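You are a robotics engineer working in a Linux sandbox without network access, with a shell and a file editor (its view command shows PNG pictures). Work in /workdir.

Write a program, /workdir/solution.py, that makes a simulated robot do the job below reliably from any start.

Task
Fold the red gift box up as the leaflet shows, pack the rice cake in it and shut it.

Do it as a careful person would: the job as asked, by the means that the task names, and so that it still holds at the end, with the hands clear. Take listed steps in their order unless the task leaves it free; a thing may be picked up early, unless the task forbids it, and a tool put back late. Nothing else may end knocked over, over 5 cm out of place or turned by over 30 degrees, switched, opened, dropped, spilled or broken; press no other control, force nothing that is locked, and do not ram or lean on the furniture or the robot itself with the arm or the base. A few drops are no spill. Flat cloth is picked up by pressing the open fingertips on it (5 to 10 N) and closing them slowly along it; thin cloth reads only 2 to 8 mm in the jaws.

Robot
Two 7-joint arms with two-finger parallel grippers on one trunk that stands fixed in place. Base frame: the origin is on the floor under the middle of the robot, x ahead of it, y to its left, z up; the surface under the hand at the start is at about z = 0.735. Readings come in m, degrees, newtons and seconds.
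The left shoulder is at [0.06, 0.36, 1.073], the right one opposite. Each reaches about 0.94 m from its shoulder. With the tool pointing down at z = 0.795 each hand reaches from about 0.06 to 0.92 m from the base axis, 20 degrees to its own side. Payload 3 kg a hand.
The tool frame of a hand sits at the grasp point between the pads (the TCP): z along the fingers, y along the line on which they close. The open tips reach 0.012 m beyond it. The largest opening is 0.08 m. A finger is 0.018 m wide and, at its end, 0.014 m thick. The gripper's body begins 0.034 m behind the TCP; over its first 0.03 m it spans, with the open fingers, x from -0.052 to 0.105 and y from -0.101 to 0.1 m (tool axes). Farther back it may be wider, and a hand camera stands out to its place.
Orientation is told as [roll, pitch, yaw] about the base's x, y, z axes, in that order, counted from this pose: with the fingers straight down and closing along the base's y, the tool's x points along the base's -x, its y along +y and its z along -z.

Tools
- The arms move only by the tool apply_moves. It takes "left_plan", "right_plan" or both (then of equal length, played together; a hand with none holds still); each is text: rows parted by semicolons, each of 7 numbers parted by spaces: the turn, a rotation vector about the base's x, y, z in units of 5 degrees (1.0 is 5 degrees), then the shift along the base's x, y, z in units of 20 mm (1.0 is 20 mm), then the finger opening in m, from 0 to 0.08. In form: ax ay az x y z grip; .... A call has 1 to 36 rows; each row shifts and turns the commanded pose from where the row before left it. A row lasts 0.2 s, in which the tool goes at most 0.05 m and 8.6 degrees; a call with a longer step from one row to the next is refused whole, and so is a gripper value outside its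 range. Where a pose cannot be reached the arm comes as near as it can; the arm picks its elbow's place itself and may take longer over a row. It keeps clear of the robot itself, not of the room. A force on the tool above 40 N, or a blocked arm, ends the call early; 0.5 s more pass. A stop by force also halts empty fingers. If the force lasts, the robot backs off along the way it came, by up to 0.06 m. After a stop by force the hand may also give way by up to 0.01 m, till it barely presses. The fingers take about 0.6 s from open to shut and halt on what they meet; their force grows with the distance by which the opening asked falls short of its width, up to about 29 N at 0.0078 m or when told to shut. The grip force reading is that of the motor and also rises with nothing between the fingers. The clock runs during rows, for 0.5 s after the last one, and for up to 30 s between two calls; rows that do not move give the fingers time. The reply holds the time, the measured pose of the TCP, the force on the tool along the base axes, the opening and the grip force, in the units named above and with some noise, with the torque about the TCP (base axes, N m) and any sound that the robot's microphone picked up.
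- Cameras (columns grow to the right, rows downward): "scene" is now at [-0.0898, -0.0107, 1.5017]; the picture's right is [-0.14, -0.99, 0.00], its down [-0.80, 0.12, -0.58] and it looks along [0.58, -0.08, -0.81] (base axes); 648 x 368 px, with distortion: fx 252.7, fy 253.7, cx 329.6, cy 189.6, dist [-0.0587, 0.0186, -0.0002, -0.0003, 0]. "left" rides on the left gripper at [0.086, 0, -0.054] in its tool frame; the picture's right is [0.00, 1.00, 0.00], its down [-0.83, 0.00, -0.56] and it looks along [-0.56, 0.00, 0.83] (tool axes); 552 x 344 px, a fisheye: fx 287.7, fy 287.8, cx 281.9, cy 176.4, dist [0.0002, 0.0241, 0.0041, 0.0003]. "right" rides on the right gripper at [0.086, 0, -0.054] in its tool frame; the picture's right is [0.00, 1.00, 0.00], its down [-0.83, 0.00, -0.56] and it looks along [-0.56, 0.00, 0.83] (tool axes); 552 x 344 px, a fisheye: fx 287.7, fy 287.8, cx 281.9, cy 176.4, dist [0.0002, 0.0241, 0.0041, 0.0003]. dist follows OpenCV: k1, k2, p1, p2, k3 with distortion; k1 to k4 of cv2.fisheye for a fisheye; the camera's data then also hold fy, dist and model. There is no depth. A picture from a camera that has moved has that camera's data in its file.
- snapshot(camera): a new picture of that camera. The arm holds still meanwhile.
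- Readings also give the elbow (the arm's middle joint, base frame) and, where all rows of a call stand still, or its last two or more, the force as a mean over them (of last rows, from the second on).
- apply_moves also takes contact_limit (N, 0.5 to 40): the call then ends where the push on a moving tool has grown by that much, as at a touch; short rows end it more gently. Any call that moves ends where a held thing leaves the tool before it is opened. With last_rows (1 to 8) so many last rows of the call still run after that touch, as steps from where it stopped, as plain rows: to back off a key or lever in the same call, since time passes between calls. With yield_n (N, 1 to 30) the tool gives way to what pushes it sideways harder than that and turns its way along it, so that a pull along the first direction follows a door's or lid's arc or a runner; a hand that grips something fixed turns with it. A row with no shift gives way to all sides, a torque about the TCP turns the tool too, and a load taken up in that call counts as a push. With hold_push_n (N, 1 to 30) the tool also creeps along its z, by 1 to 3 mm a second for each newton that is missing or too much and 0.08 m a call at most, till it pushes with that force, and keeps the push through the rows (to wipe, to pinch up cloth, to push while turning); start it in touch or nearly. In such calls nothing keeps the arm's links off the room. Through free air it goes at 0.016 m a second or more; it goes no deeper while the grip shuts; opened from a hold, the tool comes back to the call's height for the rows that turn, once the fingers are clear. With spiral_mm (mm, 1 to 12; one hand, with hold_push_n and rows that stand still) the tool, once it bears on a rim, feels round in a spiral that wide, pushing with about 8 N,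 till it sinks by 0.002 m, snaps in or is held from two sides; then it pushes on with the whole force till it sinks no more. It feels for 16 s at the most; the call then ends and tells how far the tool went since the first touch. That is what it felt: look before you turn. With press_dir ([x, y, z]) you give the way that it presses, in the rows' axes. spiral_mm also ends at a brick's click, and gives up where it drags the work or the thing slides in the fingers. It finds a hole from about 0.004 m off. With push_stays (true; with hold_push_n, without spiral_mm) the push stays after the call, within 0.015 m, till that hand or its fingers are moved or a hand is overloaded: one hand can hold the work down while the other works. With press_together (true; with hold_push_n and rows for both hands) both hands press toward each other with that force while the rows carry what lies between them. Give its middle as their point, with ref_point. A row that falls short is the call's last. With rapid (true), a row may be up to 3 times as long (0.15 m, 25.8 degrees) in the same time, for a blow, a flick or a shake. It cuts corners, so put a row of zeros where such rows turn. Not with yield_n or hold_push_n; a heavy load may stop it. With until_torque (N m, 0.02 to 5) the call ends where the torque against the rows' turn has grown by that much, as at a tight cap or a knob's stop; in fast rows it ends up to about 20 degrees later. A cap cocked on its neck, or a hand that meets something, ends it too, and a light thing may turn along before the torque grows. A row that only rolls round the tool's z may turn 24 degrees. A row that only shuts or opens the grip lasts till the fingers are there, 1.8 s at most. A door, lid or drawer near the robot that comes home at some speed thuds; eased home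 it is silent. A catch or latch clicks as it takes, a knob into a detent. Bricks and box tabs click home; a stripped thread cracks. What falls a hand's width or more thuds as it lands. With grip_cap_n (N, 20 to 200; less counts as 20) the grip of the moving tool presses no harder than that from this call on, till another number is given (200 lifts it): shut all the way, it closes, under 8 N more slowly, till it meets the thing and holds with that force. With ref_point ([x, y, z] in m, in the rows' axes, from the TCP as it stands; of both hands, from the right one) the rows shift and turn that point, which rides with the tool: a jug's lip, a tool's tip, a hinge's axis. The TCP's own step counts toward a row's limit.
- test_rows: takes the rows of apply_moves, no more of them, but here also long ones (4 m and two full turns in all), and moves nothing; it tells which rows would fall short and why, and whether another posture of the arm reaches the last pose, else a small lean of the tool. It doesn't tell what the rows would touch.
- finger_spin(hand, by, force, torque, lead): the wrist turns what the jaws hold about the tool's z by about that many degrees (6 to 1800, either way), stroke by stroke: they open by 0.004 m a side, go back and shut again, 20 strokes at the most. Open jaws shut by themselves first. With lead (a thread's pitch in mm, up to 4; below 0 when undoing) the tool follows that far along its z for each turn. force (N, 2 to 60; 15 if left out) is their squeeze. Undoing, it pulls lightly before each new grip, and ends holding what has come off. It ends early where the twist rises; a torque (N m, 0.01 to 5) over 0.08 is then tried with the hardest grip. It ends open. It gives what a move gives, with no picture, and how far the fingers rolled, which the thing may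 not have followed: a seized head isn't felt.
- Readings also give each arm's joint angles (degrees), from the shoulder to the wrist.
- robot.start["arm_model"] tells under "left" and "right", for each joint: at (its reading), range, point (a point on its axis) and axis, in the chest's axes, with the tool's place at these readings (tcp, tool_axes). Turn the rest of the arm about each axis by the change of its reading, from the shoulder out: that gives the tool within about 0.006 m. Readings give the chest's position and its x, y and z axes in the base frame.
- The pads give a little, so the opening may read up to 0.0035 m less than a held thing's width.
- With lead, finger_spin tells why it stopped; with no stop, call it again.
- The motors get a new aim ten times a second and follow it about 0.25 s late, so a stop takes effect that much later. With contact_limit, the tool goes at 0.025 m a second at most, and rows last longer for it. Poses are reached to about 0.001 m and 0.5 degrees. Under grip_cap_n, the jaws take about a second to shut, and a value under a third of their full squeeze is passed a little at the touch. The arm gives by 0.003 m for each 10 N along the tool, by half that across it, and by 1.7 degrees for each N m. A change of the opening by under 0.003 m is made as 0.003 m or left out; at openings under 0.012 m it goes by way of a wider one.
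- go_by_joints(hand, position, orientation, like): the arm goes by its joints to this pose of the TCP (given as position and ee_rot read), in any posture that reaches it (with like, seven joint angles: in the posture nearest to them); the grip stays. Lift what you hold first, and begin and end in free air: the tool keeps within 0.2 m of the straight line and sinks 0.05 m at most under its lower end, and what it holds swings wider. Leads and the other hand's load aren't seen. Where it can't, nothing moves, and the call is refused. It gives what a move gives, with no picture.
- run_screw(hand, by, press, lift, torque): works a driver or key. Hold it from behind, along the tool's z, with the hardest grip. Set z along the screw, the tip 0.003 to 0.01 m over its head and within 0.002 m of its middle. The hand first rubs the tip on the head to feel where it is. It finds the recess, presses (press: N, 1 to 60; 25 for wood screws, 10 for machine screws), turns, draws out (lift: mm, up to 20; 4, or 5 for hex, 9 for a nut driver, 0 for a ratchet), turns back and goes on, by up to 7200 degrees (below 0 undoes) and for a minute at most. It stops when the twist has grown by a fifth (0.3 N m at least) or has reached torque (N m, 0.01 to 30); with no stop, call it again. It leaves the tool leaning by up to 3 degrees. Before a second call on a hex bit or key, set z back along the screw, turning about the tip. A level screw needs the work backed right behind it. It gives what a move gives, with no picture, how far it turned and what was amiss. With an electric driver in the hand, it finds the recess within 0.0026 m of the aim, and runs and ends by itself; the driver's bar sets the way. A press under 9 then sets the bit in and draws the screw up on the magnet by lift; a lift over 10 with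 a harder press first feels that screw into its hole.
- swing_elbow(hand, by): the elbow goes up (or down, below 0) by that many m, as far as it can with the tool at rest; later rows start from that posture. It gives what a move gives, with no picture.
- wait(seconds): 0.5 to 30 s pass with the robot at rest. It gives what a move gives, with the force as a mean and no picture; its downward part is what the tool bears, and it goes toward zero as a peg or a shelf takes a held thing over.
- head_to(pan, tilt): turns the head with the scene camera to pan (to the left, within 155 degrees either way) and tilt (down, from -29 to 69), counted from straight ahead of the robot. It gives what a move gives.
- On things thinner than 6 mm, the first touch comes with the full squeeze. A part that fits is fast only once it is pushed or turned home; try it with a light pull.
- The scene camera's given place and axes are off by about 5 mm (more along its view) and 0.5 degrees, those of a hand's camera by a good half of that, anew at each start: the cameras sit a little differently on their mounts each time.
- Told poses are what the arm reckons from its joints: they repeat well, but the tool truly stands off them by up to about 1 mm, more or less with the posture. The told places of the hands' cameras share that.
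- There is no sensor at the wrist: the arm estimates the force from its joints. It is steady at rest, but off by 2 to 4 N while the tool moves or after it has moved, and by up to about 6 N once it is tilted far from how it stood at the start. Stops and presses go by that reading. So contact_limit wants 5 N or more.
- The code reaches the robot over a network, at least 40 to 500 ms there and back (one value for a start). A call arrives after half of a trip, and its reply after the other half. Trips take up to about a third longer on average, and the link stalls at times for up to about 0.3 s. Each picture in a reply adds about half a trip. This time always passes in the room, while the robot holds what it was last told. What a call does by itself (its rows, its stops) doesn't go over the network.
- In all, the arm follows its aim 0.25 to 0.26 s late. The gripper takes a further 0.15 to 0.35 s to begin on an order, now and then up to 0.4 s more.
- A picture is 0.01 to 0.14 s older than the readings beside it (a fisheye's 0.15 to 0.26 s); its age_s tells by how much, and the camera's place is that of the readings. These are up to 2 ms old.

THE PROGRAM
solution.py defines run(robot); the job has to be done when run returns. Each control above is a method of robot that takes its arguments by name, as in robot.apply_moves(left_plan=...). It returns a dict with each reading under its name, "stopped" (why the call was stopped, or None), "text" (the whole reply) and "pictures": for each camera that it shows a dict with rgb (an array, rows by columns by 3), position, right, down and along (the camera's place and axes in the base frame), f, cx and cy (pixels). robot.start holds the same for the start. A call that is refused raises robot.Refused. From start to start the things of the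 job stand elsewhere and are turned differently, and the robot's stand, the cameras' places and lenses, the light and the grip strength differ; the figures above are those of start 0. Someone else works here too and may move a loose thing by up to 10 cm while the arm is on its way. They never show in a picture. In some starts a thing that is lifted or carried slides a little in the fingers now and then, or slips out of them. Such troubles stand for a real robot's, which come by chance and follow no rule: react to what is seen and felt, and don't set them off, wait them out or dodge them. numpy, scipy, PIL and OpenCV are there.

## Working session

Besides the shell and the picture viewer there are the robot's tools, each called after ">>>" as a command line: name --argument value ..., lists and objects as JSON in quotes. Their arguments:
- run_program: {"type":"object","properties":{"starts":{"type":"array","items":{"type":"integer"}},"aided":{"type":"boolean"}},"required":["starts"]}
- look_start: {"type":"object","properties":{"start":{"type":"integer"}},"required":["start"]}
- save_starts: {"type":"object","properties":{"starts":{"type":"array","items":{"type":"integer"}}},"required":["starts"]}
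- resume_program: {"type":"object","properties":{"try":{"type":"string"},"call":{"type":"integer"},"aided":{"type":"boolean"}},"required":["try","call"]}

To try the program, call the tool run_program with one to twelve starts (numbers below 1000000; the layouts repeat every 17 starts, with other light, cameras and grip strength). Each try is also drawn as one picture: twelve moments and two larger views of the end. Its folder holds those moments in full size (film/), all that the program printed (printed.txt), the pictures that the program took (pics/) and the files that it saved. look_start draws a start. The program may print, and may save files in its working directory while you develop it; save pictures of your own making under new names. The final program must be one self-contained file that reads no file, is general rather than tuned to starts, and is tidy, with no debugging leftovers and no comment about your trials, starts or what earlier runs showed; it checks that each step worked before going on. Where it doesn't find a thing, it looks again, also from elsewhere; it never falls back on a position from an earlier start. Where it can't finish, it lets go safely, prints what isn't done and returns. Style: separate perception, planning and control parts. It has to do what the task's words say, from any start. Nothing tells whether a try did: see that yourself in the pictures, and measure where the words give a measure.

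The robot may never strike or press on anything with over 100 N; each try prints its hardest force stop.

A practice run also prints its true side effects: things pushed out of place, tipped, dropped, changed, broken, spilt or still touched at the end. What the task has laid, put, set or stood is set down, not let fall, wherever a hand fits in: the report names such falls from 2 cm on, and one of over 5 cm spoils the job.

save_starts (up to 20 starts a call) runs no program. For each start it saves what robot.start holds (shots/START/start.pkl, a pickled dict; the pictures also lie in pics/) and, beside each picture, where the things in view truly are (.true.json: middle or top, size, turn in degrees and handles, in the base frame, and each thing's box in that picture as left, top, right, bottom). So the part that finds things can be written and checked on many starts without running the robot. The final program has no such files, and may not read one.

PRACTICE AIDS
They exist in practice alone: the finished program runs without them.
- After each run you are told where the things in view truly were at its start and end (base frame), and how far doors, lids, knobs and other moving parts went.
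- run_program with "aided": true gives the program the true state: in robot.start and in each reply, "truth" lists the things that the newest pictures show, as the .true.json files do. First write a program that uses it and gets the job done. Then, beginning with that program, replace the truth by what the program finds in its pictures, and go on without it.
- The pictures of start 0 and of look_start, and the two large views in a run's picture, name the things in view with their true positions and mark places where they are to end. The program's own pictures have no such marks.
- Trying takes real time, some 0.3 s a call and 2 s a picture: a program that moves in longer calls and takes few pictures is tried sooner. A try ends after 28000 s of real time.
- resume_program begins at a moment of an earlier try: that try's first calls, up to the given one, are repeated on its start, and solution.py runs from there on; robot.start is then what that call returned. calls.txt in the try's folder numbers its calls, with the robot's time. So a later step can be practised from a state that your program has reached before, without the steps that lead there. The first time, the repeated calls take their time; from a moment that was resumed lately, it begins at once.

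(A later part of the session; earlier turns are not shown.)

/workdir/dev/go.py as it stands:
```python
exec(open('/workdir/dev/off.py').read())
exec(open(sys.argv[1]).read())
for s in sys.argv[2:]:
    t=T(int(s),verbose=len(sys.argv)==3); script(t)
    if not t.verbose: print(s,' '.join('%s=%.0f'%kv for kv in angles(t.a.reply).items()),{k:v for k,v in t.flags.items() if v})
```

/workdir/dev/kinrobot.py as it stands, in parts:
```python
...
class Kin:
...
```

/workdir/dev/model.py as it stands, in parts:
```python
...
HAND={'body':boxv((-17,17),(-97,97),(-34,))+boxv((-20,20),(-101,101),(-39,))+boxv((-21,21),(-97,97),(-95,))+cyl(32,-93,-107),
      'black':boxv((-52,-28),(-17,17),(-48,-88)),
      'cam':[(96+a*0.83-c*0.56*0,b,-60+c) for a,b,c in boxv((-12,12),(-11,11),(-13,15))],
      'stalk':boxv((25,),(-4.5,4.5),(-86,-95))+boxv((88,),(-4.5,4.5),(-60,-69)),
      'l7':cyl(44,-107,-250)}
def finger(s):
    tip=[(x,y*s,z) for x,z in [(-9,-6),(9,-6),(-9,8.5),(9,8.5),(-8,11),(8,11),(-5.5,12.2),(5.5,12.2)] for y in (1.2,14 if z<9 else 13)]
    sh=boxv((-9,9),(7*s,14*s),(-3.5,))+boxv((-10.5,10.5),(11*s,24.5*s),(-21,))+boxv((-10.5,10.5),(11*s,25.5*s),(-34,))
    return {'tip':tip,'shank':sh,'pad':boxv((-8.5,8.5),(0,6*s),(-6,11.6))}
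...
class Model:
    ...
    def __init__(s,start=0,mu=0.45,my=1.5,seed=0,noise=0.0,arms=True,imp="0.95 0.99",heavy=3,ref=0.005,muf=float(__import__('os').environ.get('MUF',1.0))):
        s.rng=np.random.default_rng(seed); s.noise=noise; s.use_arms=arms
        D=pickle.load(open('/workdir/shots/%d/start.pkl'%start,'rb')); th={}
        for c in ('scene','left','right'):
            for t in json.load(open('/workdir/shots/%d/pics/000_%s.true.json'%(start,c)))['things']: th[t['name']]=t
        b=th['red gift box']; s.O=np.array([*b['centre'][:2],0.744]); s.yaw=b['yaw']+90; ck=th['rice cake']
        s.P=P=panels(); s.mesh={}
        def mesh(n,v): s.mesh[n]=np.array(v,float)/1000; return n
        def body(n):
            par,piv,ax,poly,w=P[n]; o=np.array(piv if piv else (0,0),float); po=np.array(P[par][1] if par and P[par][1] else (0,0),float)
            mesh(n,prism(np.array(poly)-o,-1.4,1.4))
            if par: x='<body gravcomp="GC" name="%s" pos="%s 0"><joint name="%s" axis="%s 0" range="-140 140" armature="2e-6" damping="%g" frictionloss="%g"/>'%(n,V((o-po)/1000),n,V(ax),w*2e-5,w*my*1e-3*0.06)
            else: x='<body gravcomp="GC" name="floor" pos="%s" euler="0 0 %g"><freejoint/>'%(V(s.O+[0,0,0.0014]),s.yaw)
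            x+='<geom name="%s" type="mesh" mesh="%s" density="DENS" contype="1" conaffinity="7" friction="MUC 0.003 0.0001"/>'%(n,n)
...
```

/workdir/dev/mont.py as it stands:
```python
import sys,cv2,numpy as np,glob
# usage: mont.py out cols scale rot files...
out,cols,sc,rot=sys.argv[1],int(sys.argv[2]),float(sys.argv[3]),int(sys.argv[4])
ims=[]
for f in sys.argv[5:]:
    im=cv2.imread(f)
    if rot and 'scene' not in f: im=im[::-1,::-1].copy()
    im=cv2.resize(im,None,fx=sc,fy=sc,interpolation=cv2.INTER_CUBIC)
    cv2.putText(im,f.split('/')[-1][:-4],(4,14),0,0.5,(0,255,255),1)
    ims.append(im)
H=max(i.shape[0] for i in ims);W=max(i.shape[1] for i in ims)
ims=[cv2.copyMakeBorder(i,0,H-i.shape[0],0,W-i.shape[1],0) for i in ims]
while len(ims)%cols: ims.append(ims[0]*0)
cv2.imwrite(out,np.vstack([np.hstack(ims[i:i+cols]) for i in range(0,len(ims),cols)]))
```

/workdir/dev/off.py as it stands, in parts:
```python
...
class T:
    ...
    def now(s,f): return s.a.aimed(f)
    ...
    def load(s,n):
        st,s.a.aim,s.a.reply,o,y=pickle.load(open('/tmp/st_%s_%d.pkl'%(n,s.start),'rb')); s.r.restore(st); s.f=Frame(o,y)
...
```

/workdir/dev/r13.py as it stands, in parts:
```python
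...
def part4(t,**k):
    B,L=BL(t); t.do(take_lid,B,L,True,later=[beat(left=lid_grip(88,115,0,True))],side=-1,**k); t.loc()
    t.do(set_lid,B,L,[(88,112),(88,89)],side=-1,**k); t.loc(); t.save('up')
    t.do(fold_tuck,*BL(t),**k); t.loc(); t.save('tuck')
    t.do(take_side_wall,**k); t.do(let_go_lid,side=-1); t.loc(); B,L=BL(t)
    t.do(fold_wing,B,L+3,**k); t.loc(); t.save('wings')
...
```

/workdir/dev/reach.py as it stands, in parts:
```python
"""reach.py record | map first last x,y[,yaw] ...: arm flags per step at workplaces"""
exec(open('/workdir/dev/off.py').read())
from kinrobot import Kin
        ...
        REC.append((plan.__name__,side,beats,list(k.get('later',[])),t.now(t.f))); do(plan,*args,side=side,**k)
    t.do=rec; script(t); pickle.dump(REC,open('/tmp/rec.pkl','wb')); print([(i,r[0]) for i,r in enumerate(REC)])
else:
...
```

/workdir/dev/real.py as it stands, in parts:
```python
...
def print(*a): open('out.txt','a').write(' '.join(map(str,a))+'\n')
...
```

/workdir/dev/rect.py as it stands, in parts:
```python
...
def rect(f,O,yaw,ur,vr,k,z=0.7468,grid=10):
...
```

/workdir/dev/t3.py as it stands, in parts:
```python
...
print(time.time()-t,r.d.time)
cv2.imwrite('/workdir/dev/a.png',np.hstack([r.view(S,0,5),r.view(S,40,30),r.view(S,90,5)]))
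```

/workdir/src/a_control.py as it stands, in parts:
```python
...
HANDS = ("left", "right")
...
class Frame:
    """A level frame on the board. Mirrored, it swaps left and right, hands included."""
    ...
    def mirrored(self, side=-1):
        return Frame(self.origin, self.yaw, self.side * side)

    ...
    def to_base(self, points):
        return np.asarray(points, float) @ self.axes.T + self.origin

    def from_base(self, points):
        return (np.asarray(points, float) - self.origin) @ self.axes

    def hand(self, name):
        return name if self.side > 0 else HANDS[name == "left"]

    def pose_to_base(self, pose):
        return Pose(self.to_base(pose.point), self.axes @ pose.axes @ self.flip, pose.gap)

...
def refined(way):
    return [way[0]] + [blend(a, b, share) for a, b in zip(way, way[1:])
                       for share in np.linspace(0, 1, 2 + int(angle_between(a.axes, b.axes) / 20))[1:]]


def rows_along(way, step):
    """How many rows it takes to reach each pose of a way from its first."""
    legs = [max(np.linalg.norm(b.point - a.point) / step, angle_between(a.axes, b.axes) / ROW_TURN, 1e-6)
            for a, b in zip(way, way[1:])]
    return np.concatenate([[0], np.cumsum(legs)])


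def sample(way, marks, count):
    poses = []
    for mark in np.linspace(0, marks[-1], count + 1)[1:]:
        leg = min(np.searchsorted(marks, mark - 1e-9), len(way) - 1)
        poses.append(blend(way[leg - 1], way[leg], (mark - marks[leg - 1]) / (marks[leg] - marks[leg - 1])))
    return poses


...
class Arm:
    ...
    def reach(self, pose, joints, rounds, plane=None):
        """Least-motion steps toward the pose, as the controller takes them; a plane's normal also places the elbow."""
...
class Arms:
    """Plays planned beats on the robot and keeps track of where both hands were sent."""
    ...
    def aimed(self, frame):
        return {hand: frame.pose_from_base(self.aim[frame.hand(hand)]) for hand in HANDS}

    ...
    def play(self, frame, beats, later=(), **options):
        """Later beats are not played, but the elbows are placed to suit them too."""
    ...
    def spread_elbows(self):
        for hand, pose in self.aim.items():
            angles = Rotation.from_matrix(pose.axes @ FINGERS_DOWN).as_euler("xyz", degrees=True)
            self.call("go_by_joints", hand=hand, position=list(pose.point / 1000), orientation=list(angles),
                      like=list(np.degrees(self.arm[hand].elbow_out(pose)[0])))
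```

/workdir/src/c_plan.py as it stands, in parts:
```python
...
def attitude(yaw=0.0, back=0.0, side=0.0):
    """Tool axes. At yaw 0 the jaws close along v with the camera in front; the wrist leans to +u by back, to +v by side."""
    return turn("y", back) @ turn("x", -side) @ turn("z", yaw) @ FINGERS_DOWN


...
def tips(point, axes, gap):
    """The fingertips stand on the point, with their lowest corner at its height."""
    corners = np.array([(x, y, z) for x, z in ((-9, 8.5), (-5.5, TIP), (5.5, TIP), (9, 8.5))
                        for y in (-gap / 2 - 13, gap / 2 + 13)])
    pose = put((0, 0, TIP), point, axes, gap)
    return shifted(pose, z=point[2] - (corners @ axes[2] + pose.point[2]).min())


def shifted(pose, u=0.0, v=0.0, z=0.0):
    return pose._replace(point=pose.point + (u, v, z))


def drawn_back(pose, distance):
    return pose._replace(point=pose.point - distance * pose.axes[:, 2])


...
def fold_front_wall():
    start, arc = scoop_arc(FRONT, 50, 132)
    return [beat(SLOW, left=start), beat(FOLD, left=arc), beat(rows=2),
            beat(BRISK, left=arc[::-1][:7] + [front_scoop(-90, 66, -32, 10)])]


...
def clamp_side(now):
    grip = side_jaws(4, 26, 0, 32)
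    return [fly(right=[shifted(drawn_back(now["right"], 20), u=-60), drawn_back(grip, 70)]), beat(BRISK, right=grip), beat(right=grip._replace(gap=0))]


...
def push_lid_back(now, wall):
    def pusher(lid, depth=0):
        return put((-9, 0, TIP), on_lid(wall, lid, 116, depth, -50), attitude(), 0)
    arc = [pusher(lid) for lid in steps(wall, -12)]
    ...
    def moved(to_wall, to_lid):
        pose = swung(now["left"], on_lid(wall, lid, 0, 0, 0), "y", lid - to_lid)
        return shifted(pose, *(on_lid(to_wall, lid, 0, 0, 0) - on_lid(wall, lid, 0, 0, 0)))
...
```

```bash
cd /workdir && export OMP_NUM_THREADS=1 OPENBLAS_NUM_THREADS=1
python3 - <<'E'
s=open('src/c_plan.py').read()
s=s.replace('''[shifted(drawn_back(now["right"], 20), u=-60), drawn_back(grip, 70)]''','''[tips((-10, -220, 150), attitude(40, side=-25), 32), shifted(drawn_back(grip, 80), u=-15, v=-50), drawn_back(grip, 60)]''')
open('src/c_plan.py','w').write(s)
E
(python3 dev/go.py dev/r13.py 8 > /tmp/a.txt &  python3 dev/reach.py record >/dev/null; wait); tail -32 /tmp/a.txt | cut -c1-200;  time (python3 dev/reach.py map 9 61 390,-260 390,-170 390,-80 420,-260 420,-170 420,-80 > /tmp/a.txt & python3 dev/reach.py map 9 61 460,-260 460,-170 460,-80 520,-260 520,-170 520,-80 > /tmp/b.txt; wait); cat /tmp/a.txt /tmp/b.txt
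```

```text
squeeze_side t=168 d[ 1. -1.] y-0.1 t1 |  | Ltip+/lo=33 Ltip-/li=31
let_go_lid t=169 d[ 0. -1.] y0.1 t1 |  | 
leave_side t=173 d[ 0. -0.] y0.1 t0 |  | 
clamp_side t=180 d[0. 2.] y-0.0 t0 |  | Rtip+/ri=32 Rtip-/ro=32
fold_wing t=189 d[-0.  0.] y0.1 t0 | lw=72 | HSl=1 Ltip+/lw=7 Rtip-/ro=37
push_lid_back.0 t=197 d[-1. -0.] y0.0 t2 | B=83 Lid=-96 | !Lbody/Rl7=7 HSl=1 Ltip+/T=1 Ltip-/T=3
push_lid_back.4 t=202 d[-1.  0.] y0.0 t1 | B=87 Lid=-47 | 
leave_side t=206 d[-1. -0.] y0.1 t0 |  | 
take_cake t=214 d[ 416. -143.] y65.4 t0 |  | HSl=1 Ltip+/core=10 Ltip-/core=10
lay_cake.0 t=219 d[ 0. -0.] y0.0 t0 |  | 
lay_cake.3 t=220 d[0. 0.] y0.0 t0 |  | Ltip-/core=4 cake/floor=13
lay_cake.4 t=222 d[0. 0.] y0.0 t0 |  | cake/floor=4
park t=224 d[0. 0.] y0.0 t0 |  | 
take_lid t=233 d[-0.  0.] y-0.0 t0 |  | HSr=1 Lid/Rtip+=26 Lid/Rtip-=26 Rtip+/rw=6 Rtip-/rw=6
set_lid t=236 d[ 0. -0.] y0.1 t0 | Lid=1 | lt/lw=27
fold_tuck t=242 d[-2. -0.] y0.3 t0 | T=65 | Ltip-/T=9
take_side_wall t=248 d[-0. -0.] y0.0 t0 |  | HSl=1 Lid/Rtip-=29 Ltip+/lo=34 Ltip-/li=36
let_go_lid t=250 d[ 0. -1.] y0.2 t0 | Lid=5 | 
fold_wing t=263 d[0. 0.] y0.1 t0 | rw=72 | HSr=1 Lblack/lw=2 Ltip+/lo=41
park t=264 d[-0. -0.] y-0.0 t0 |  | Ltip+/lo=33
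leave_side t=268 d[-0. -0.] y-0.0 t0 |  | 
take_wings t=275 d[-0. -0.] y0.0 t0 | Lid=7 lw=106 rw=106 | HSl=1 Lid/Ltip-=4 Lid/Rtip+=4 Ltip+/lw=4 Rtip-/rw=4
wings_in t=278 d[ 0. -0.] y0.0 t0 | Lid=60 lw=108 rw=108 | Lid/Ltip-=10 Lid/Rtip+=10
crease_lid.0 t=280 d[1. 0.] y-0.0 t0 | B=90 Lid=82 T=59 lw=87 rw=87 | 
crease_lid.1 t=283 d[1. 0.] y-0.0 t0 | Lid=48 T=64 | 
hold_wall_top t=288 d[0. 0.] y0.1 t0 | Lid=45 | Rtip+/rt=8 Rtip+/rw=2 Rtip-/rt=8
take_ridge t=297 d[1. 1.] y-0.2 t0 | B=86 Lid=52 T=115 | HSl=1 Ltip-/T=5
lower_lid t=299 d[1. 1.] y-0.3 t0 | B=90 Lid=69 T=123 | Lid/Ltip+=20
tuck_in t=301 d[-1.  2.] y0.9 t0 | Lid=80 T=97 | Lid/Ltip+=35 Ltip-/T=17
press_lid t=305 d[-1.  3.] y0.6 t0 | B=85 Lid=90 T=87 | Lid/Ltip+=27 Lid/Ltip-=5
park t=307 d[-1.  3.] y0.6 t0 |  | Rtip+/rt=1
park t=309 d[-1.  3.] y0.6 t0 |  | 
390,-260 fold_ear:q4r=4 take_side_wall:q7l=2 leave_side:q7l=2
390,-170 fold_ear:q4r=4 fold_ear:q7l=1 set_lid:q4r=4 take_side_wall:reachl=-2,q7l=0 leave_side:q7l=1
390,-80 fold_ear:q7r=1 fold_ear:q7l=3 take_side_wall:q7l=3 leave_side:q2l=2
420,-260 
420,-170 fold_ear:q7l=4 leave_side:q2l=1
420,-80 
460,-260 
460,-170 
460,-80 
520,-260 push_lid_back:reachl=-566,q4l=0,q2l=0 lay_cake:reachl=-553,q2l=0 park:reachl=-574,q2l=0 fold_tuck:reachl=-541,q2l=0,q4l=0 take_side_wall:reachl=-515,q2l=0 leave_side:reachl=-609,q2l=0 take_wings:reachl=-617,q2l=0 wings_in:reachl=-365,q2l=0 crease_lid:reachl=-407,q2l=0 take_ridge:reachl=-634,q2l=0 lower_lid:reachl=-492,q2l=0 tuck_in:reachl=-456,q2l=0 press_lid:reachl=-377,q2l=0 park:reachl=-547,q2l=0
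520,-170 
520,-80 
real	0m31.616s
user	0m59.563s
sys	0m0.139s
```

```bash
cd /workdir && export OMP_NUM_THREADS=1 OPENBLAS_NUM_THREADS=1
sed -i 's/on_lid(wall, lid, 116, depth, -50)/on_lid(wall, lid, 116, depth, -60)/' src/c_plan.py; sed -i 's/\[(88,112),(88,89)\]/[(88,103),(88,85)]/' dev/r13.py
cat > dev/zone.py <<'E'
exec(open('/workdir/dev/off.py').read())
from model import HAND,finger
from scipy.spatial import ConvexHull
import itertools
REC=pickle.load(open('/tmp/rec.pkl','rb'))
def edges(v):
    v=np.array(v,float); H=ConvexHull(v); E={tuple(sorted(e)) for t in H.simplices for e in itertools.combinations(t,2)}
    return np.vstack([np.linspace(v[a],v[b],12) for a,b in E])
B=np.vstack([edges(v) for v in HAND.values()]); FG={s:np.vstack([edges(v) for v in finger(s).values()]) for s in (1,-1)}
im=np.full((700,700,3),255,np.uint8)
def px(P): return np.stack([450-P[...,1],350-P[...,0]],-1).astype(int)
for i,(n,side,beats,later,now) in enumerate(REC[:41]):
    f=Frame((0,0,0),0,side); Z=[]
    for h in HANDS:
        way=[now[f.hand(h)]]+[f.pose_to_base(p) for b in beats if h in b.ways for p in b.ways[h]]
        if len(way)<2: continue
        way=refined(way); m=rows_along(way,10)
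        for p in sample(way,m,max(1,int(m[-1]))):
            P=np.vstack([B]+[FG[s]+(0,s*p.gap/2,0) for s in FG])@p.axes.T+p.point; Z.append(P[(P[:,2]<48)&(P[:,1]>100)])
    Z=np.vstack(Z)
    if len(Z):
        print(i,n,'u',Z[:,0].min().round(),Z[:,0].max().round(),'vmax',Z[:,1].max().round(),'zmin',Z[:,2].min().round())
        if i>8:
            c=[int(x) for x in np.random.default_rng(i).integers(0,200,3)]; H=cv2.convexHull(px(Z).astype(np.int32)); cv2.polylines(im,[H],True,c); cv2.putText(im,'%d'%i,tuple(int(x) for x in H[np.argmin(H[:,0,0]),0]),0,.4,c)
import json
for s in range(17):
    th={}
    for c in ('scene','left','right'):
        for t in json.load(open('/workdir/shots/%d/pics/000_%s.true.json'%(s,c)))['things']: th[t['name']]=t
    b=th['red gift box']; f=Frame((b['centre'][0]*1000,b['centre'][1]*1000,744),b['yaw']+90); ck=th['rice cake']; c=Frame(np.array(ck['centre'])*1000,ck['yaw'])
    R=f.from_base(c.to_base([(-71,-23,0),(71,-23,0),(71,23,0),(-71,23,0)])); cv2.polylines(im,[px(R).astype(np.int32)],True,(0,160,0)); cv2.putText(im,str(s),tuple(int(x) for x in px(R.mean(0))),0,.4,(0,120,0))
    print(s,f.origin[:2].round(),round(f.yaw),f.from_base(c.origin).round(),round((c.yaw-f.yaw+90)%180-90))
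cv2.rectangle(im,(450-98,350-46),(450+98,350+46),(0,0,255)); cv2.imwrite('dev/a.png',im)
E
python3 dev/zone.py
```

```text
2 slide_forward u 46.0 222.0 vmax 132.0 zmin -1.0
3 ease_back_crease u 181.0 216.0 vmax 119.0 zmin 30.0
5 hold_side_flap u -105.0 97.0 vmax 297.0 zmin -3.0
7 take_front_wall u -104.0 95.0 vmax 299.0 zmin 8.0
14 fold_ear u -87.0 -10.0 vmax 170.0 zmin 17.0
15 fold_ear u -9.0 82.0 vmax 167.0 zmin 17.0
18 raise_side u -23.0 23.0 vmax 339.0 zmin 6.0
20 bar_side u -217.0 -37.0 vmax 355.0 zmin 7.0
29 lift_bar u -108.0 -74.0 vmax 110.0 zmin 28.0
30 roll_side u -25.0 -5.0 vmax 304.0 zmin 22.0
31 seat_side u -25.0 -5.0 vmax 125.0 zmin 22.0
32 squeeze_side u -25.0 -5.0 vmax 118.0 zmin 22.0
33 press_side u -26.0 -4.0 vmax 123.0 zmin 10.0
34 squeeze_side u -25.0 -5.0 vmax 115.0 zmin 20.0
36 leave_side u -25.0 -7.0 vmax 122.0 zmin 30.0
0 [ 386. -192.] 1 [107. 272.  21.] -4
1 [425. -85.] -1 [133. 314.  17.] 51
2 [370. -21.] 0 [176. 274.  21.] 41
3 [ 409. -230.] 2 [150. 254.  21.] -36
4 [ 376. -140.] 4 [129. 268.  21.] -15
5 [ 464. -135.] 2 [151. 271.  21.] 9
6 [ 434. -140.] -1 [107. 237.  21.] 60
7 [ 617. -108.] 47 [135. 191.  21.] 4
8 [ 432. -186.] -3 [ 31. 401.  12.] 21
9 [ 431. -131.] -1 [121. 243.  21.] -52
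10 [ 385. -126.] 1 [130. 233.  21.] 13
11 [ 421. -139.] 1 [181. 254.  21.] 63
12 [ 437. -170.] 2 [ 54. 349.  12.] -4
13 [ 420. -109.] 1 [108. 231.  21.] 87
14 [383. -75.] 1 [170. 253.  21.] 18
15 [ 364. -133.] 2 [151. 240.  21.] -52
16 [476. -72.] 3 [161. 308.  17.] -36
```

View /workdir/dev/a.png

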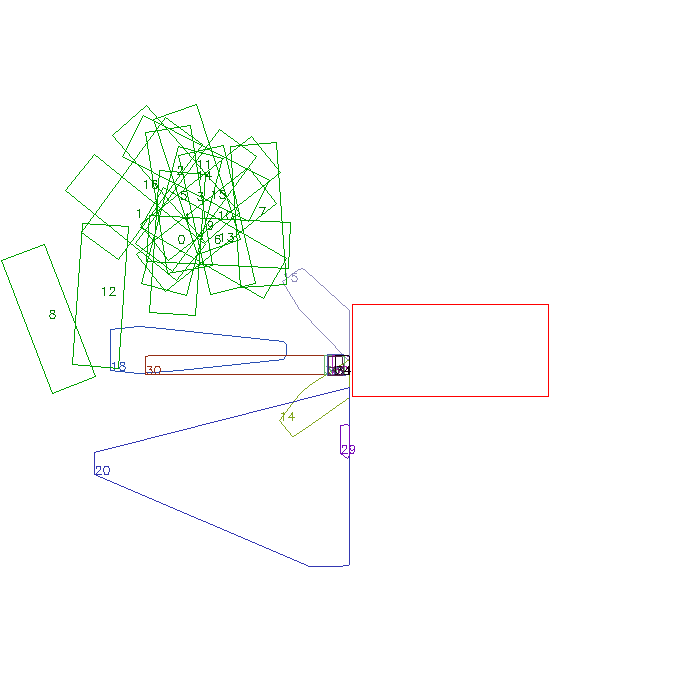

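```bash
cd /workdir && export OMP_NUM_THREADS=1 OPENBLAS_NUM_THREADS=1; python3 dev/mont.py dev/a.png 2 1 0 shots/7/pics/000_scene.png shots/0/pics/000_scene.png shots/7/pics/000_left.png shots/7/pics/000_right.png
(python3 dev/reach.py map 2 8 617,-108,47 590,-137,47 > /tmp/a.txt;  python3 dev/reach.py map 9 61 590,-137,47 560,-100,47 520,-80,47 590,-137,25 >> /tmp/a.txt) & python3 dev/reach.py map 9 61 550,-100,25 500,-60,25 550,-100,10 500,-60,10 590,-137,0 390,-290 440,-290 > /tmp/b.txt; wait; cat /tmp/a.txt /tmp/b.txt | cut -c1-400
```

```text
617,-108,47 slide_forward:q2r=0,reachr=-1716,q4r=0,arms=-96,q1r=0 ease_back_crease:reachr=-1696,q1r=0 fold_back_wall:reachr=-1611,q1r=0 take_front_wall:reachr=-1559,q1r=0
590,-137,47 ease_back_crease:arms=-95 fold_front_wall:arms=-68 hold_side_flap:arms=-64 fold_back_wall:reachr=-419,arms=-27,q4r=0,q2r=0 take_front_wall:reachr=-424,q2r=0,arms=-50 carry:arms=-54
590,-137,47 fold_ear:arms=-19 fold_ear:arms=-41 take_lid:reachr=-80,arms=-13 let_go_front:arms=-44 fold_ear:q7l=0,reachl=-2 set_gap:reachr=-37 retake_lid:reachr=-37 raise_side:reachr=-57 swing_lid:reachr=-208,q4r=0,q2r=0 bar_side:arms=-65 let_go_lid:reachr=-200,q2r=0,arms=-37,q4r=0 roll_side:reachr=-396,q4r=0,q2r=0,arms=-40 seat_side:reachr=-395,q2r=0,arms=11 squeeze_side:reachr=-392,q2r=0 press_s
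560,-100,47 fold_ear:arms=-12 fold_ear:arms=-38 take_lid:reachr=-59 fold_ear:q7l=0,reachl=-4 set_gap:reachr=-16 retake_lid:reachr=-15 raise_side:reachr=-33,q6l=2 roll_side:arms=4 seat_side:arms=6 squeeze_side:arms=10 press_side:arms=10 squeeze_side:arms=10 leave_side:arms=10 roll_side:reachl=-133,q7l=0,q2l=0 seat_side:reachl=-79,q2l=0 squeeze_side:reachl=-79,q2l=0 press_side:reachl=-79,q2l=0 squee
520,-80,47 fold_ear:arms=-7 fold_ear:arms=-33 take_lid:reachr=-63,q4r=0,arms=-36 let_go_front:arms=-57 set_gap:reachr=-59,q4r=0 retake_lid:reachr=-63,q4r=0 raise_side:reachr=-63,q4r=0,reachl=-143,q3l=0,q7l=1 swing_lid:reachr=-363,q2r=0 bar_side:q3l=0,reachl=-71,arms=-77 let_go_lid:reachr=-343,q2r=0,arms=-60 roll_side:reachr=-460,q2r=0 seat_side:reachr=-462,q2r=0 squeeze_side:reachr=-459,q2r=0 pres
590,-137,25 fold_ear:arms=1 take_lid:reachr=-170,q4r=0,arms=-9 let_go_front:arms=-15 fold_ear:q7l=0 set_gap:reachr=-162,q4r=0 retake_lid:reachr=-170,q4r=0 raise_side:reachr=-170,q4r=0 swing_lid:reachr=-475,q2r=0 bar_side:arms=-89 let_go_lid:reachr=-455,q2r=0,arms=-87 roll_side:reachr=-455,q2r=0,arms=-8 seat_side:reachr=-456,q2r=0 squeeze_side:reachr=-452,q2r=0 press_side:reachr=-449,q2r=0 squeeze_
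550,-100,25 fold_ear:q7l=0 take_lid:reachr=-66 take_side_wall:q7l=0,reachl=-7 leave_side:q7l=0
500,-60,25 raise_side:q3l=0 bar_side:q3l=0 take_lid:reachr=-22 take_side_wall:q7l=0 leave_side:q7l=0 wings_in:q1l=0,reachl=-4 crease_lid:q1l=1 take_ridge:reachl=-6,q1l=0 tuck_in:q2l=1
550,-100,10 take_lid:q7r=0
500,-60,10 take_side_wall:q7l=4
590,-137,0 push_lid_back:reachl=-541,q4l=0,q2l=0 lay_cake:reachl=-535,q2l=0 park:reachl=-543,q2l=0 fold_tuck:reachl=-516,q2l=0,q4l=0
390,-290 
440,-290 push_lid_back:q2l=0,reachl=-1733,q4l=0,q1l=0 lay_cake:reachl=-1265,q1l=0 park:reachl=-1265,q1l=0 fold_tuck:reachl=-1425,q1l=0 take_side_wall:reachl=-1372,q1l=0 leave_side:reachl=-1201,q1l=0 take_wings:reachl=-1451,q1l=0 wings_in:reachl=-1420,q1l=0 crease_lid:reachl=-1398,q1l=0 take_ridge:reachl=-1386,q1l=0 lower_lid:reachl=-1230,q1l=0 tuck_in:reachl=-1238,q1l=0 press_lid:reachl=-1256,q1l=
```

View /workdir/dev/a.png

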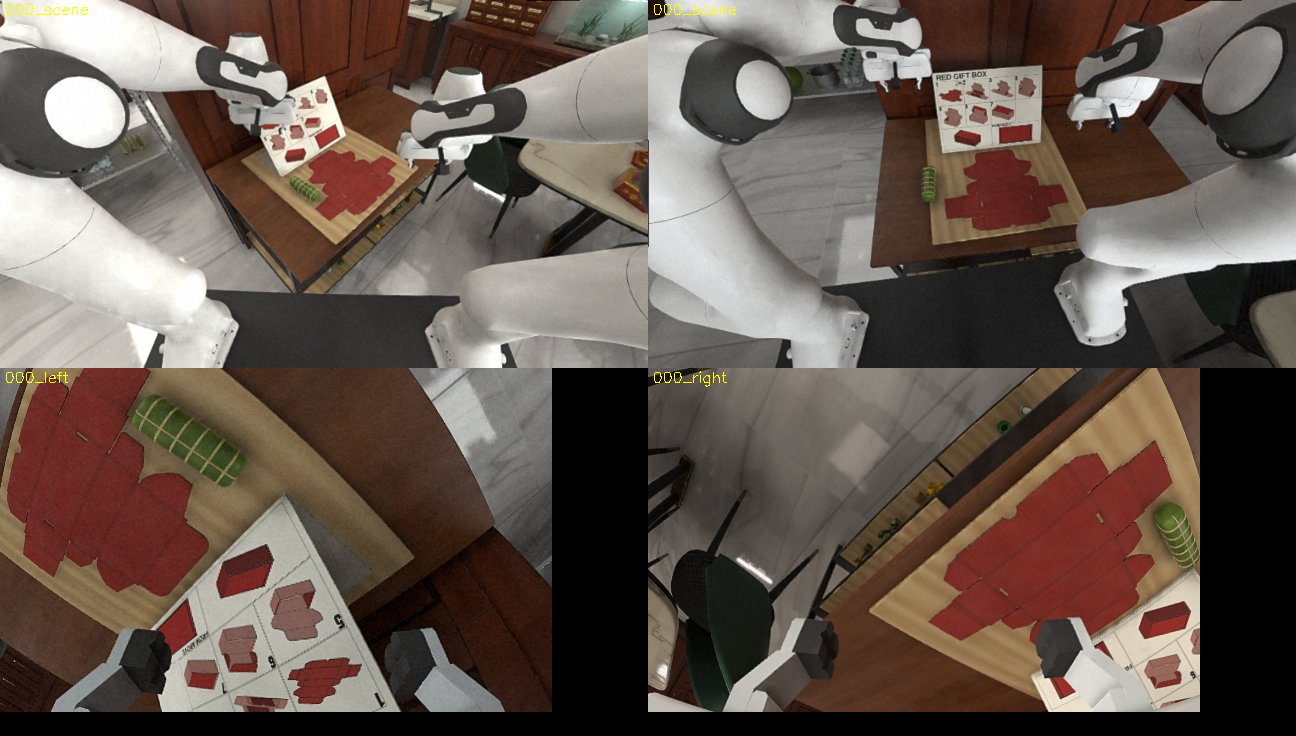

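```bash
cd /workdir && export OMP_NUM_THREADS=1 OPENBLAS_NUM_THREADS=1
cat > dev/l7.py <<'E'
exec(open('/workdir/dev/off.py').read())
from kinrobot import Kin
st=int(sys.argv[1]); x,y,yaw=map(float,sys.argv[2].split(','))
for side in (1,-1):
    f0=Frame((x,y,744),yaw); r=Kin(st,(x,y,744),yaw); a=Arms(r); a.spread_elbows(); out=[]
    def do(f,plan,*args,later=()):
        f=f.mirrored(side); beats=plan(a.aimed(f),*args) if 'now' in plan.__code__.co_varnames[:1] else plan(*args)
        r.log={}; a.play(f,beats,later); out.append(plan.__name__+':'+','.join('%s=%.0f'%kv for kv in r.log.items()))
    do(f0,survey,0); do(f0,survey,1); do(f0,slide_forward,40); f=f0.moved(-40)
    do(f,ease_back_crease,later=fold_front_wall()); do(f,fold_front_wall); do(f,hold_side_flap); do(f,fold_back_wall); do(f,take_front_wall,62,70)
    print(side,' '.join(out))
E
python3 dev/l7.py 7 617,-108,47
```

```text
1 survey: survey: slide_forward:q2r=0,reachr=-124 ease_back_crease:arms=-95 fold_front_wall:arms=-68 hold_side_flap:arms=-22 fold_back_wall:reachr=-419,arms=-30,q4r=0,q2r=0 take_front_wall:reachr=-424,q2r=0,arms=-51
-1 survey: survey: slide_forward:q2r=0,reachr=-124 ease_back_crease: fold_front_wall: hold_side_flap: fold_back_wall:reachl=-12 take_front_wall:
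```

```bash
cd /workdir && for i in 2 3 4 5 6 7 8; do echo "== e$i"; head -c 700 dev/e$i.py; done; ls runs | head -20; for r in runs/00[4-9]*; do echo $r; grep -iE "drag|slide" $r/printed.txt $r/out.txt 2>/dev/null | head -5 | cut -c1-250; done
```

```text
== e2
def run(robot):
    x=X(robot); x.showtruth=False
    # left hand as model, right hand as camera
    P=np.array([0,120,230.])
    x.mv('a',left=(P,R0,80),right=((0,-150,260),R0,80))
    # right tool looking along +y : camera axis level
    Rc=rz(90)@ry(-56)@R0
    x.mv('b',right=((0,-60,290),Rc,80))
    for i,(yaw,g) in enumerate([(0,80),(-45,80),(-90,80),(-90,0),(0,0)]):
        x.mv('c',left=(P,rz(yaw)@R0,g)); x.wait(1); x.snap('right','h%d'%i)
    x.mv('d',left=((0,100,200),rz(-90)@R0,80))
    x.mv('d',left=((0,60,230),rx(-90)@rz(-90)@R0,80)); x.snap('right','h5')
== e3
def run(robot):
    x=X(robot)
    RL=rz(-90)@R0; RR=rz(90)@R0
    x.mv('a',left=((0,120,200),RL,60),right=((0,-240,200),RR,0))
    x.mv('a',left=((0,30,30),RL,60),right=((25,-245,30),RR,0))
    x.mv('touchR',right=((25,-245,5),),contact_limit=5,step=2)
    x.wait(1)
    x.mv('up',right=((25,-245,20),))
    x.mv('touchL',left=((0,30,5),),contact_limit=5,step=2)
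    x.wait(1)
    x.snap('left','a');x.snap('right','b')
    p=x.meas('left')[0]
    x.mv('pressL',left=(p-[0,0,2],))
    x.wait(1)
    x.mv('nullL',left=(None,))
    x.mv('downR',right=((25,-245,12.5),),step=3)
    x.wait(2)
    for v in [-233,-231,-229,-227]:
        x.mv('push',right=((25,v,12.5),),step=3)
    for z,v in [(15,-227)== e4
def run(robot):
    x=X(robot)
    RL=rz(-90)@R0; RR=rz(90)@R0
    x.mv('a',left=((0,120,200),RL,60),right=((0,-240,200),RR,0))
    x.snap('right')
    x.mv('a',left=((0,60,20),RL,50),right=((25,-235,20),RR,0))
    x.mv('pressL',left=((0,60,9.5),),right=((25,-235,12.5),),step=2)
    x.mv('push',right=((25,-228,12.5),),step=2)
    for z,v in [(15,-227.5),(18,-227),(22,-226),(28,-224),(35,-221),(45,-215)]:
        x.mv('lift',right=((25,v,z),),step=2)
    x.snap('right','a')
    for z,v in [(45,-200),(45,-180),(45,-160),(45,-140),(45,-125),(45,-112),(45,-150),(45,-200)]:
        x.mv('fold',right=((0,v,z),),step=5)
    x.snap('right','b');x.snap('scene','c')
    x.wait(10);x.wait(30)
== e5
def run(robot):
    x=X(robot)
    RL=rz(-90)@R0; RR=rz(90)@R0
    x.mv('a',left=((0,120,200),RL,60),right=((0,-240,200),RR,0))
    x.snap('right')
    x.mv('a',left=((0,60,20),RL,50),right=((25,-235,20),RR,0))
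    x.mv('pressL',left=((0,60,9.5),),right=((25,-235,11),),step=2)
    x.mv('push',right=((25,-228,11),),step=2)
    x.mv('lift',right=[((25,v,z),) for z,v in [(15,-227.5),(22,-226),(28,-224),(35,-221),(45,-215)]],step=8)
    # pad
    Rp=rx(3)@R0
    x.mv('a',right=((-25,-245,80),Rp,80))
    x.mv('a',right=((-25,-187,20),Rp,80))
    x.mv('a',right=((-25,-187,13.5),Rp,80),step=2)
    x.mv('push',right=((-25,-178.5,13.5),Rp,80),step=2)
    x.mv('lift',right=[((-25,v,z),) for z,v in [(1== e6
def run(robot):
    x=X(robot,(0.37,-0.021),0); x.both=True
    RL=rz(-90)@R0; RR=rz(90)@R0
    x.cmd={'left':(np.array([0,60,9.5]),RL),'right':(np.array([25,-235,11.]),RR)}; x.g={'left':0.05,'right':0}
    for v in [-232,-230.5,-229.5,-229,-228.5,-228]:
        x.mv('push',right=((25,v,11),),step=2)
    x.mv('lift',right=[((25,v,z),) for z,v in [(15,-227.5),(22,-226),(28,-224),(35,-221),(45,-215)]],step=8)
== e7
def run(robot):
    x=X(robot)
    RL=rz(-90)@R0; RR=rz(90)@R0
    Rp=rx(2.5)@R0
    x.mv('a',left=((0,120,200),RL,60),right=((0,-240,200),Rp,80))
    x.snap('right');x.snap('left')
    x.mv('a',left=((0,70,20),RL,50),right=((-25,-187,22),Rp,80))
    x.mv('pressL',left=((0,70,10.5),),right=((-25,-187,14.5),),step=2)
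    x.mv('push',right=((-25,-181,14.5),),step=2)
    x.mv('push',right=((-25,-179,14.5),),step=2)
    x.mv('lift',right=[((-25,v,z),) for z,v in [(18,-178.5),(24,-177.5),(30,-175.5)]],step=6)
    x.mv('lift',right=[((-25,v,z),) for z,v in [(37,-172),(47,-166)]],step=6)
    x.snap('left','a')
    x.mv('lift',right=[((-25,v,z),) for z,v in [(57,-155),(62,-140)]],step=6)
    x.snap(== e8
def run(robot):
    x=X(robot)
    x.mv('a',left=((65,195,200),RL,0),right=((65,-195,200),RR,0))
    x.snap('right');x.snap('left')
    x.mv('a',left=((65,195,20),),right=((65,-195,20),))
    x.mv('a',left=((65,195,12.6),),right=((65,-195,12.6),),step=3)
    x.mv('slide',left=((16,195,12.6),),right=((16,-195,12.6),),step=4)
    x.mv('up',left=((20,195,60),),right=((20,-195,60),))
    b=[t for t in x.st['truth'] if t['name']=='red gift box'][0]
    x.O[:2]=b['centre'][:2]; x.sync()
    Rp=ry(-18)@RR; q=(0,40,12)
    x.mv('a',left=[((15,75,60),RL,20),((15,75,20),)],right=[(at(Rp,q,(-110,-60,60)),Rp,80),(at(Rp,q,(-110,-60,10)),)])
    x.mv('pressL',left=((15,75,10.5),),right=(at(Rp,q,(-110,-60,002_start1
003_start1
004_start1
005_start2
006_start2
007_start2
008_start2
009_start1
010_start1
011_start1
012_start1
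013_start1
014_start16
015_start16
016_start16
017_start16
018_start1
019_start1
020_start1
021_start1
runs/004_start1
runs/005_start2
runs/006_start2
runs/007_start2
runs/008_start2
runs/009_start1
runs/009_start1/printed.txt:15 drag t=20.9 | l p[-33.   68.9  15.5] e[ 2.  -1.1  5. ] r0.2 F[3.2 1.1 8.8] g49.9/0 # box[-19.    1.7   1. ] y-90 t0 ri=1 rt=1
```

```bash
cd /workdir && cut -c1-200 runs/009_start1/printed.txt | sed -n 8,20p; tail -5 dev/e7.py | cut -c1-200
```

```text
8 lift t=11.4 | r p[ -24.5 -175.4   29.9] e[ 0.5  0.1 -0.1] r0.1 F[ 2.7 -1.2  2.9] g79.9/0 # box[1. 2. 1.] y-91 t0 ri=1 ro=1 rt=1
9 lift t=12.8 | r p[ -24.4 -165.8   47. ] e[0.6 0.2 0. ] r0.2 F[ 3.1 -0.6  0.9] g79.9/0 # box[1. 2. 1.] y-91 t0 ri=1 ro=1 rt=1
10 snap left a box[1. 2. 1.] y-91 t0 ri=1 ro=1 rt=1
11 lift t=14.9 | r p[ -24.4 -140.2   62. ] e[ 0.6 -0.2  0. ] r0.1 F[ 2.8 -1.5  2.6] g79.9/0 # box[1. 2. 1.] y-91 t0 ri=1 ro=1 rt=1
12 snap left b box[1. 2. 1.] y-91 t0 ri=1 ro=1 rt=1
13 lift t=18.6 | r p[ -24.6 -190.   150.4] e[0.4 0.  0.4] r0.1 F[ 0.9 -2.3  1.5] g79.9/0 # box[1. 2. 1.] y-91 t0 ri=1 ro=1 rt=1
14 snap left c box[1. 2. 1.] y-91 t0 ri=1 ro=1 rt=1
15 drag t=20.9 | l p[-33.   68.9  15.5] e[ 2.  -1.1  5. ] r0.2 F[3.2 1.1 8.8] g49.9/0 # box[-19.    1.7   1. ] y-90 t0 ri=1 rt=1
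16 a t=22.9 | r p[-159.7  -69.8  149.7] e[ 0.3  0.2 -0.3] r0.3 F[ 0.8 -2.6  0.9] g0.0/30 # box[-19.    1.7   1. ] y-90 t0 rt=1
17 snap right None box[-19.    1.7   1. ] y-90 t0 rt=1
18 a t=26.0 | r p[-159.3  -69.7   19.3] e[ 0.7  0.3 -0.7] r0.1 F[ 1.4 -2.   1. ] g0.0/31 # box[-19.    1.7   1. ] y-90 t0 ri=1 rt=1
19 a t=27.4 | r p[-159.9  -70.1    4.2] e[ 0.1 -0.1 -0.3] r0.1 F[ 0.3 -1.2  0.7] g0.0/31 # box[-19.    1.7   1. ] y-90 t0 ri=1 rt=1
20 push t=29.8 | r p[-146.5  -69.3    4.3] e[ 0.5  0.7 -0.2] r0.1 F[ 1.4 -2.5  2.3] g0.0/31 # box[-19.    1.7   1. ] y-90 t0 ri=1 rt=1
        x.mv('lift',right=((-81.5-57*np.cos(t)-9,-70,4.5+50*np.sin(t)),),step=3)
    x.snap('right','d')
    x.mv('back',right=((-150,-70,50),),step=5)
    x.wait(10)
    x.snap('scene','e')
```

```bash
cd /workdir && export OMP_NUM_THREADS=1 OPENBLAS_NUM_THREADS=1
cat > /tmp/r.py <<'E'
import sys; sys.path.insert(0,'/workdir/dev')
from rect import *
ims=[]
for s in range(17):
    th={}
    for c in ('scene','left','right'):
        for t in json.load(open('/workdir/shots/%d/pics/000_%s.true.json'%(s,c)))['things']: th[t['name']]=t
    b=th['red gift box']; o=rect('/workdir/shots/%d/pics/000_scene'%s,b['centre'][:2],b['yaw']+90,(-250,550),(-400,650),0.28,z=0.735,grid=100); cv2.putText(o,str(s),(250,215),0,.6,(0,255,255)); ims.append(o)
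ims.append(ims[0]*0); cv2.imwrite('/workdir/dev/a.png',np.vstack([np.hstack(ims[i:i+6]) for i in (0,6,12)]))
E
python3 /tmp/r.py;  (python3 dev/reach.py map 9 61 530,-45,0 530,-45,5 540,-60,0 500,-45,0  > /tmp/a.txt) & python3 dev/reach.py map 9 61 387,-230,0 387,-230,-4 400,-200,-4 450,-170,-4 > /tmp/b.txt; wait; cat /tmp/a.txt /tmp/b.txt | cut -c1-300
```

```text
530,-45,0 
530,-45,5 
540,-60,0 
500,-45,0 
387,-230,0 fold_ear:q4r=3 fold_ear:q7l=0 take_side_wall:q7l=0 leave_side:q7l=0
387,-230,-4 fold_ear:q4r=1 set_lid:q4r=2 take_side_wall:q7l=4
400,-200,-4 fold_ear:q4r=3 set_lid:q4r=4
450,-170,-4 
```

View /workdir/dev/a.png

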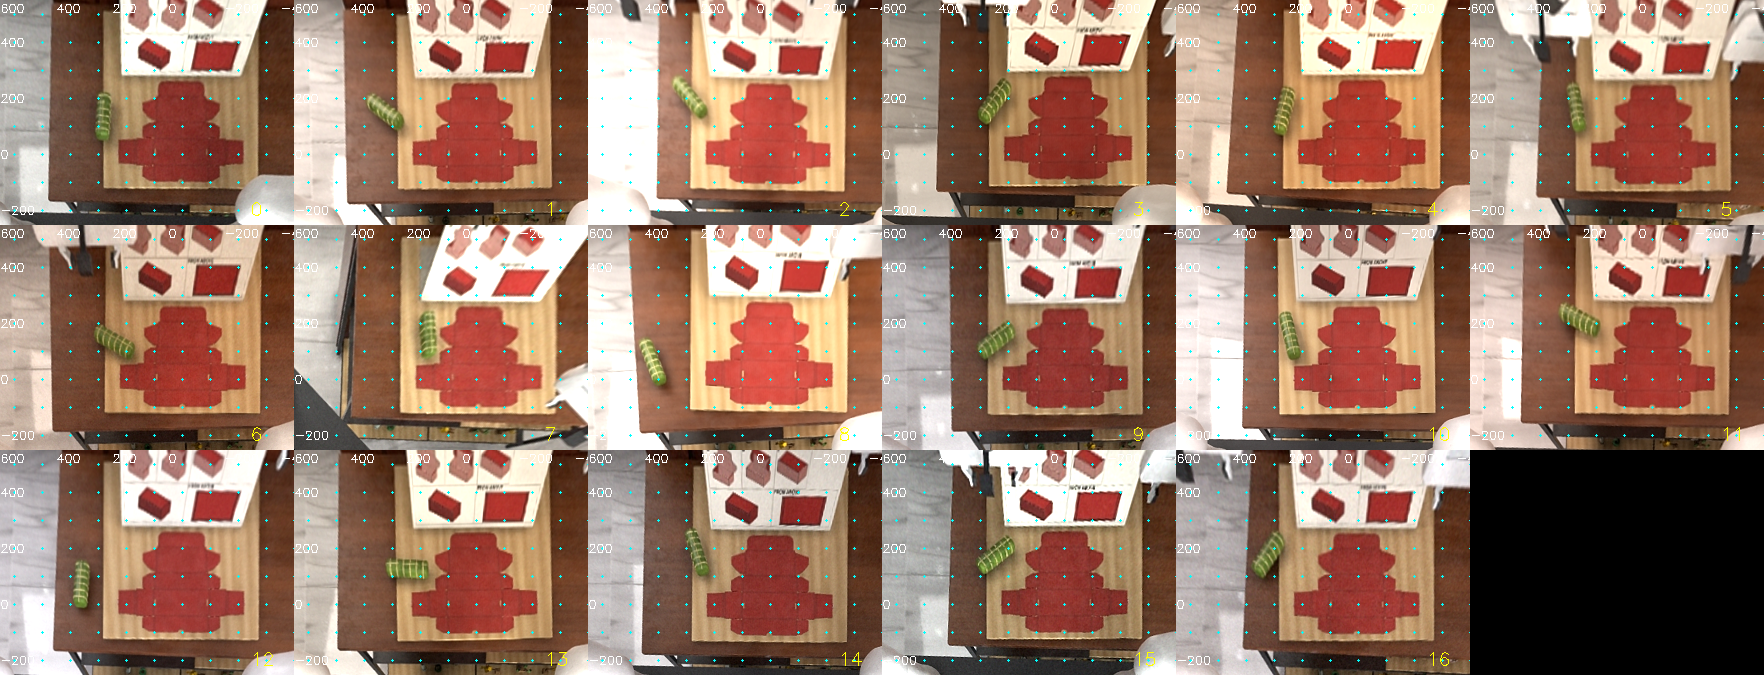

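```bash
cd /workdir
P=runs/035_start3/pics; python3 dev/mont.py dev/a.png 4 0.8 1 $P/{006_left,007_right,010_left,011_right,016_left,017_right,023_left,024_right,033_right,037_left,038_right,046_right,050_left,051_right,061_left,062_right}.png
```

```text
(no output)
```

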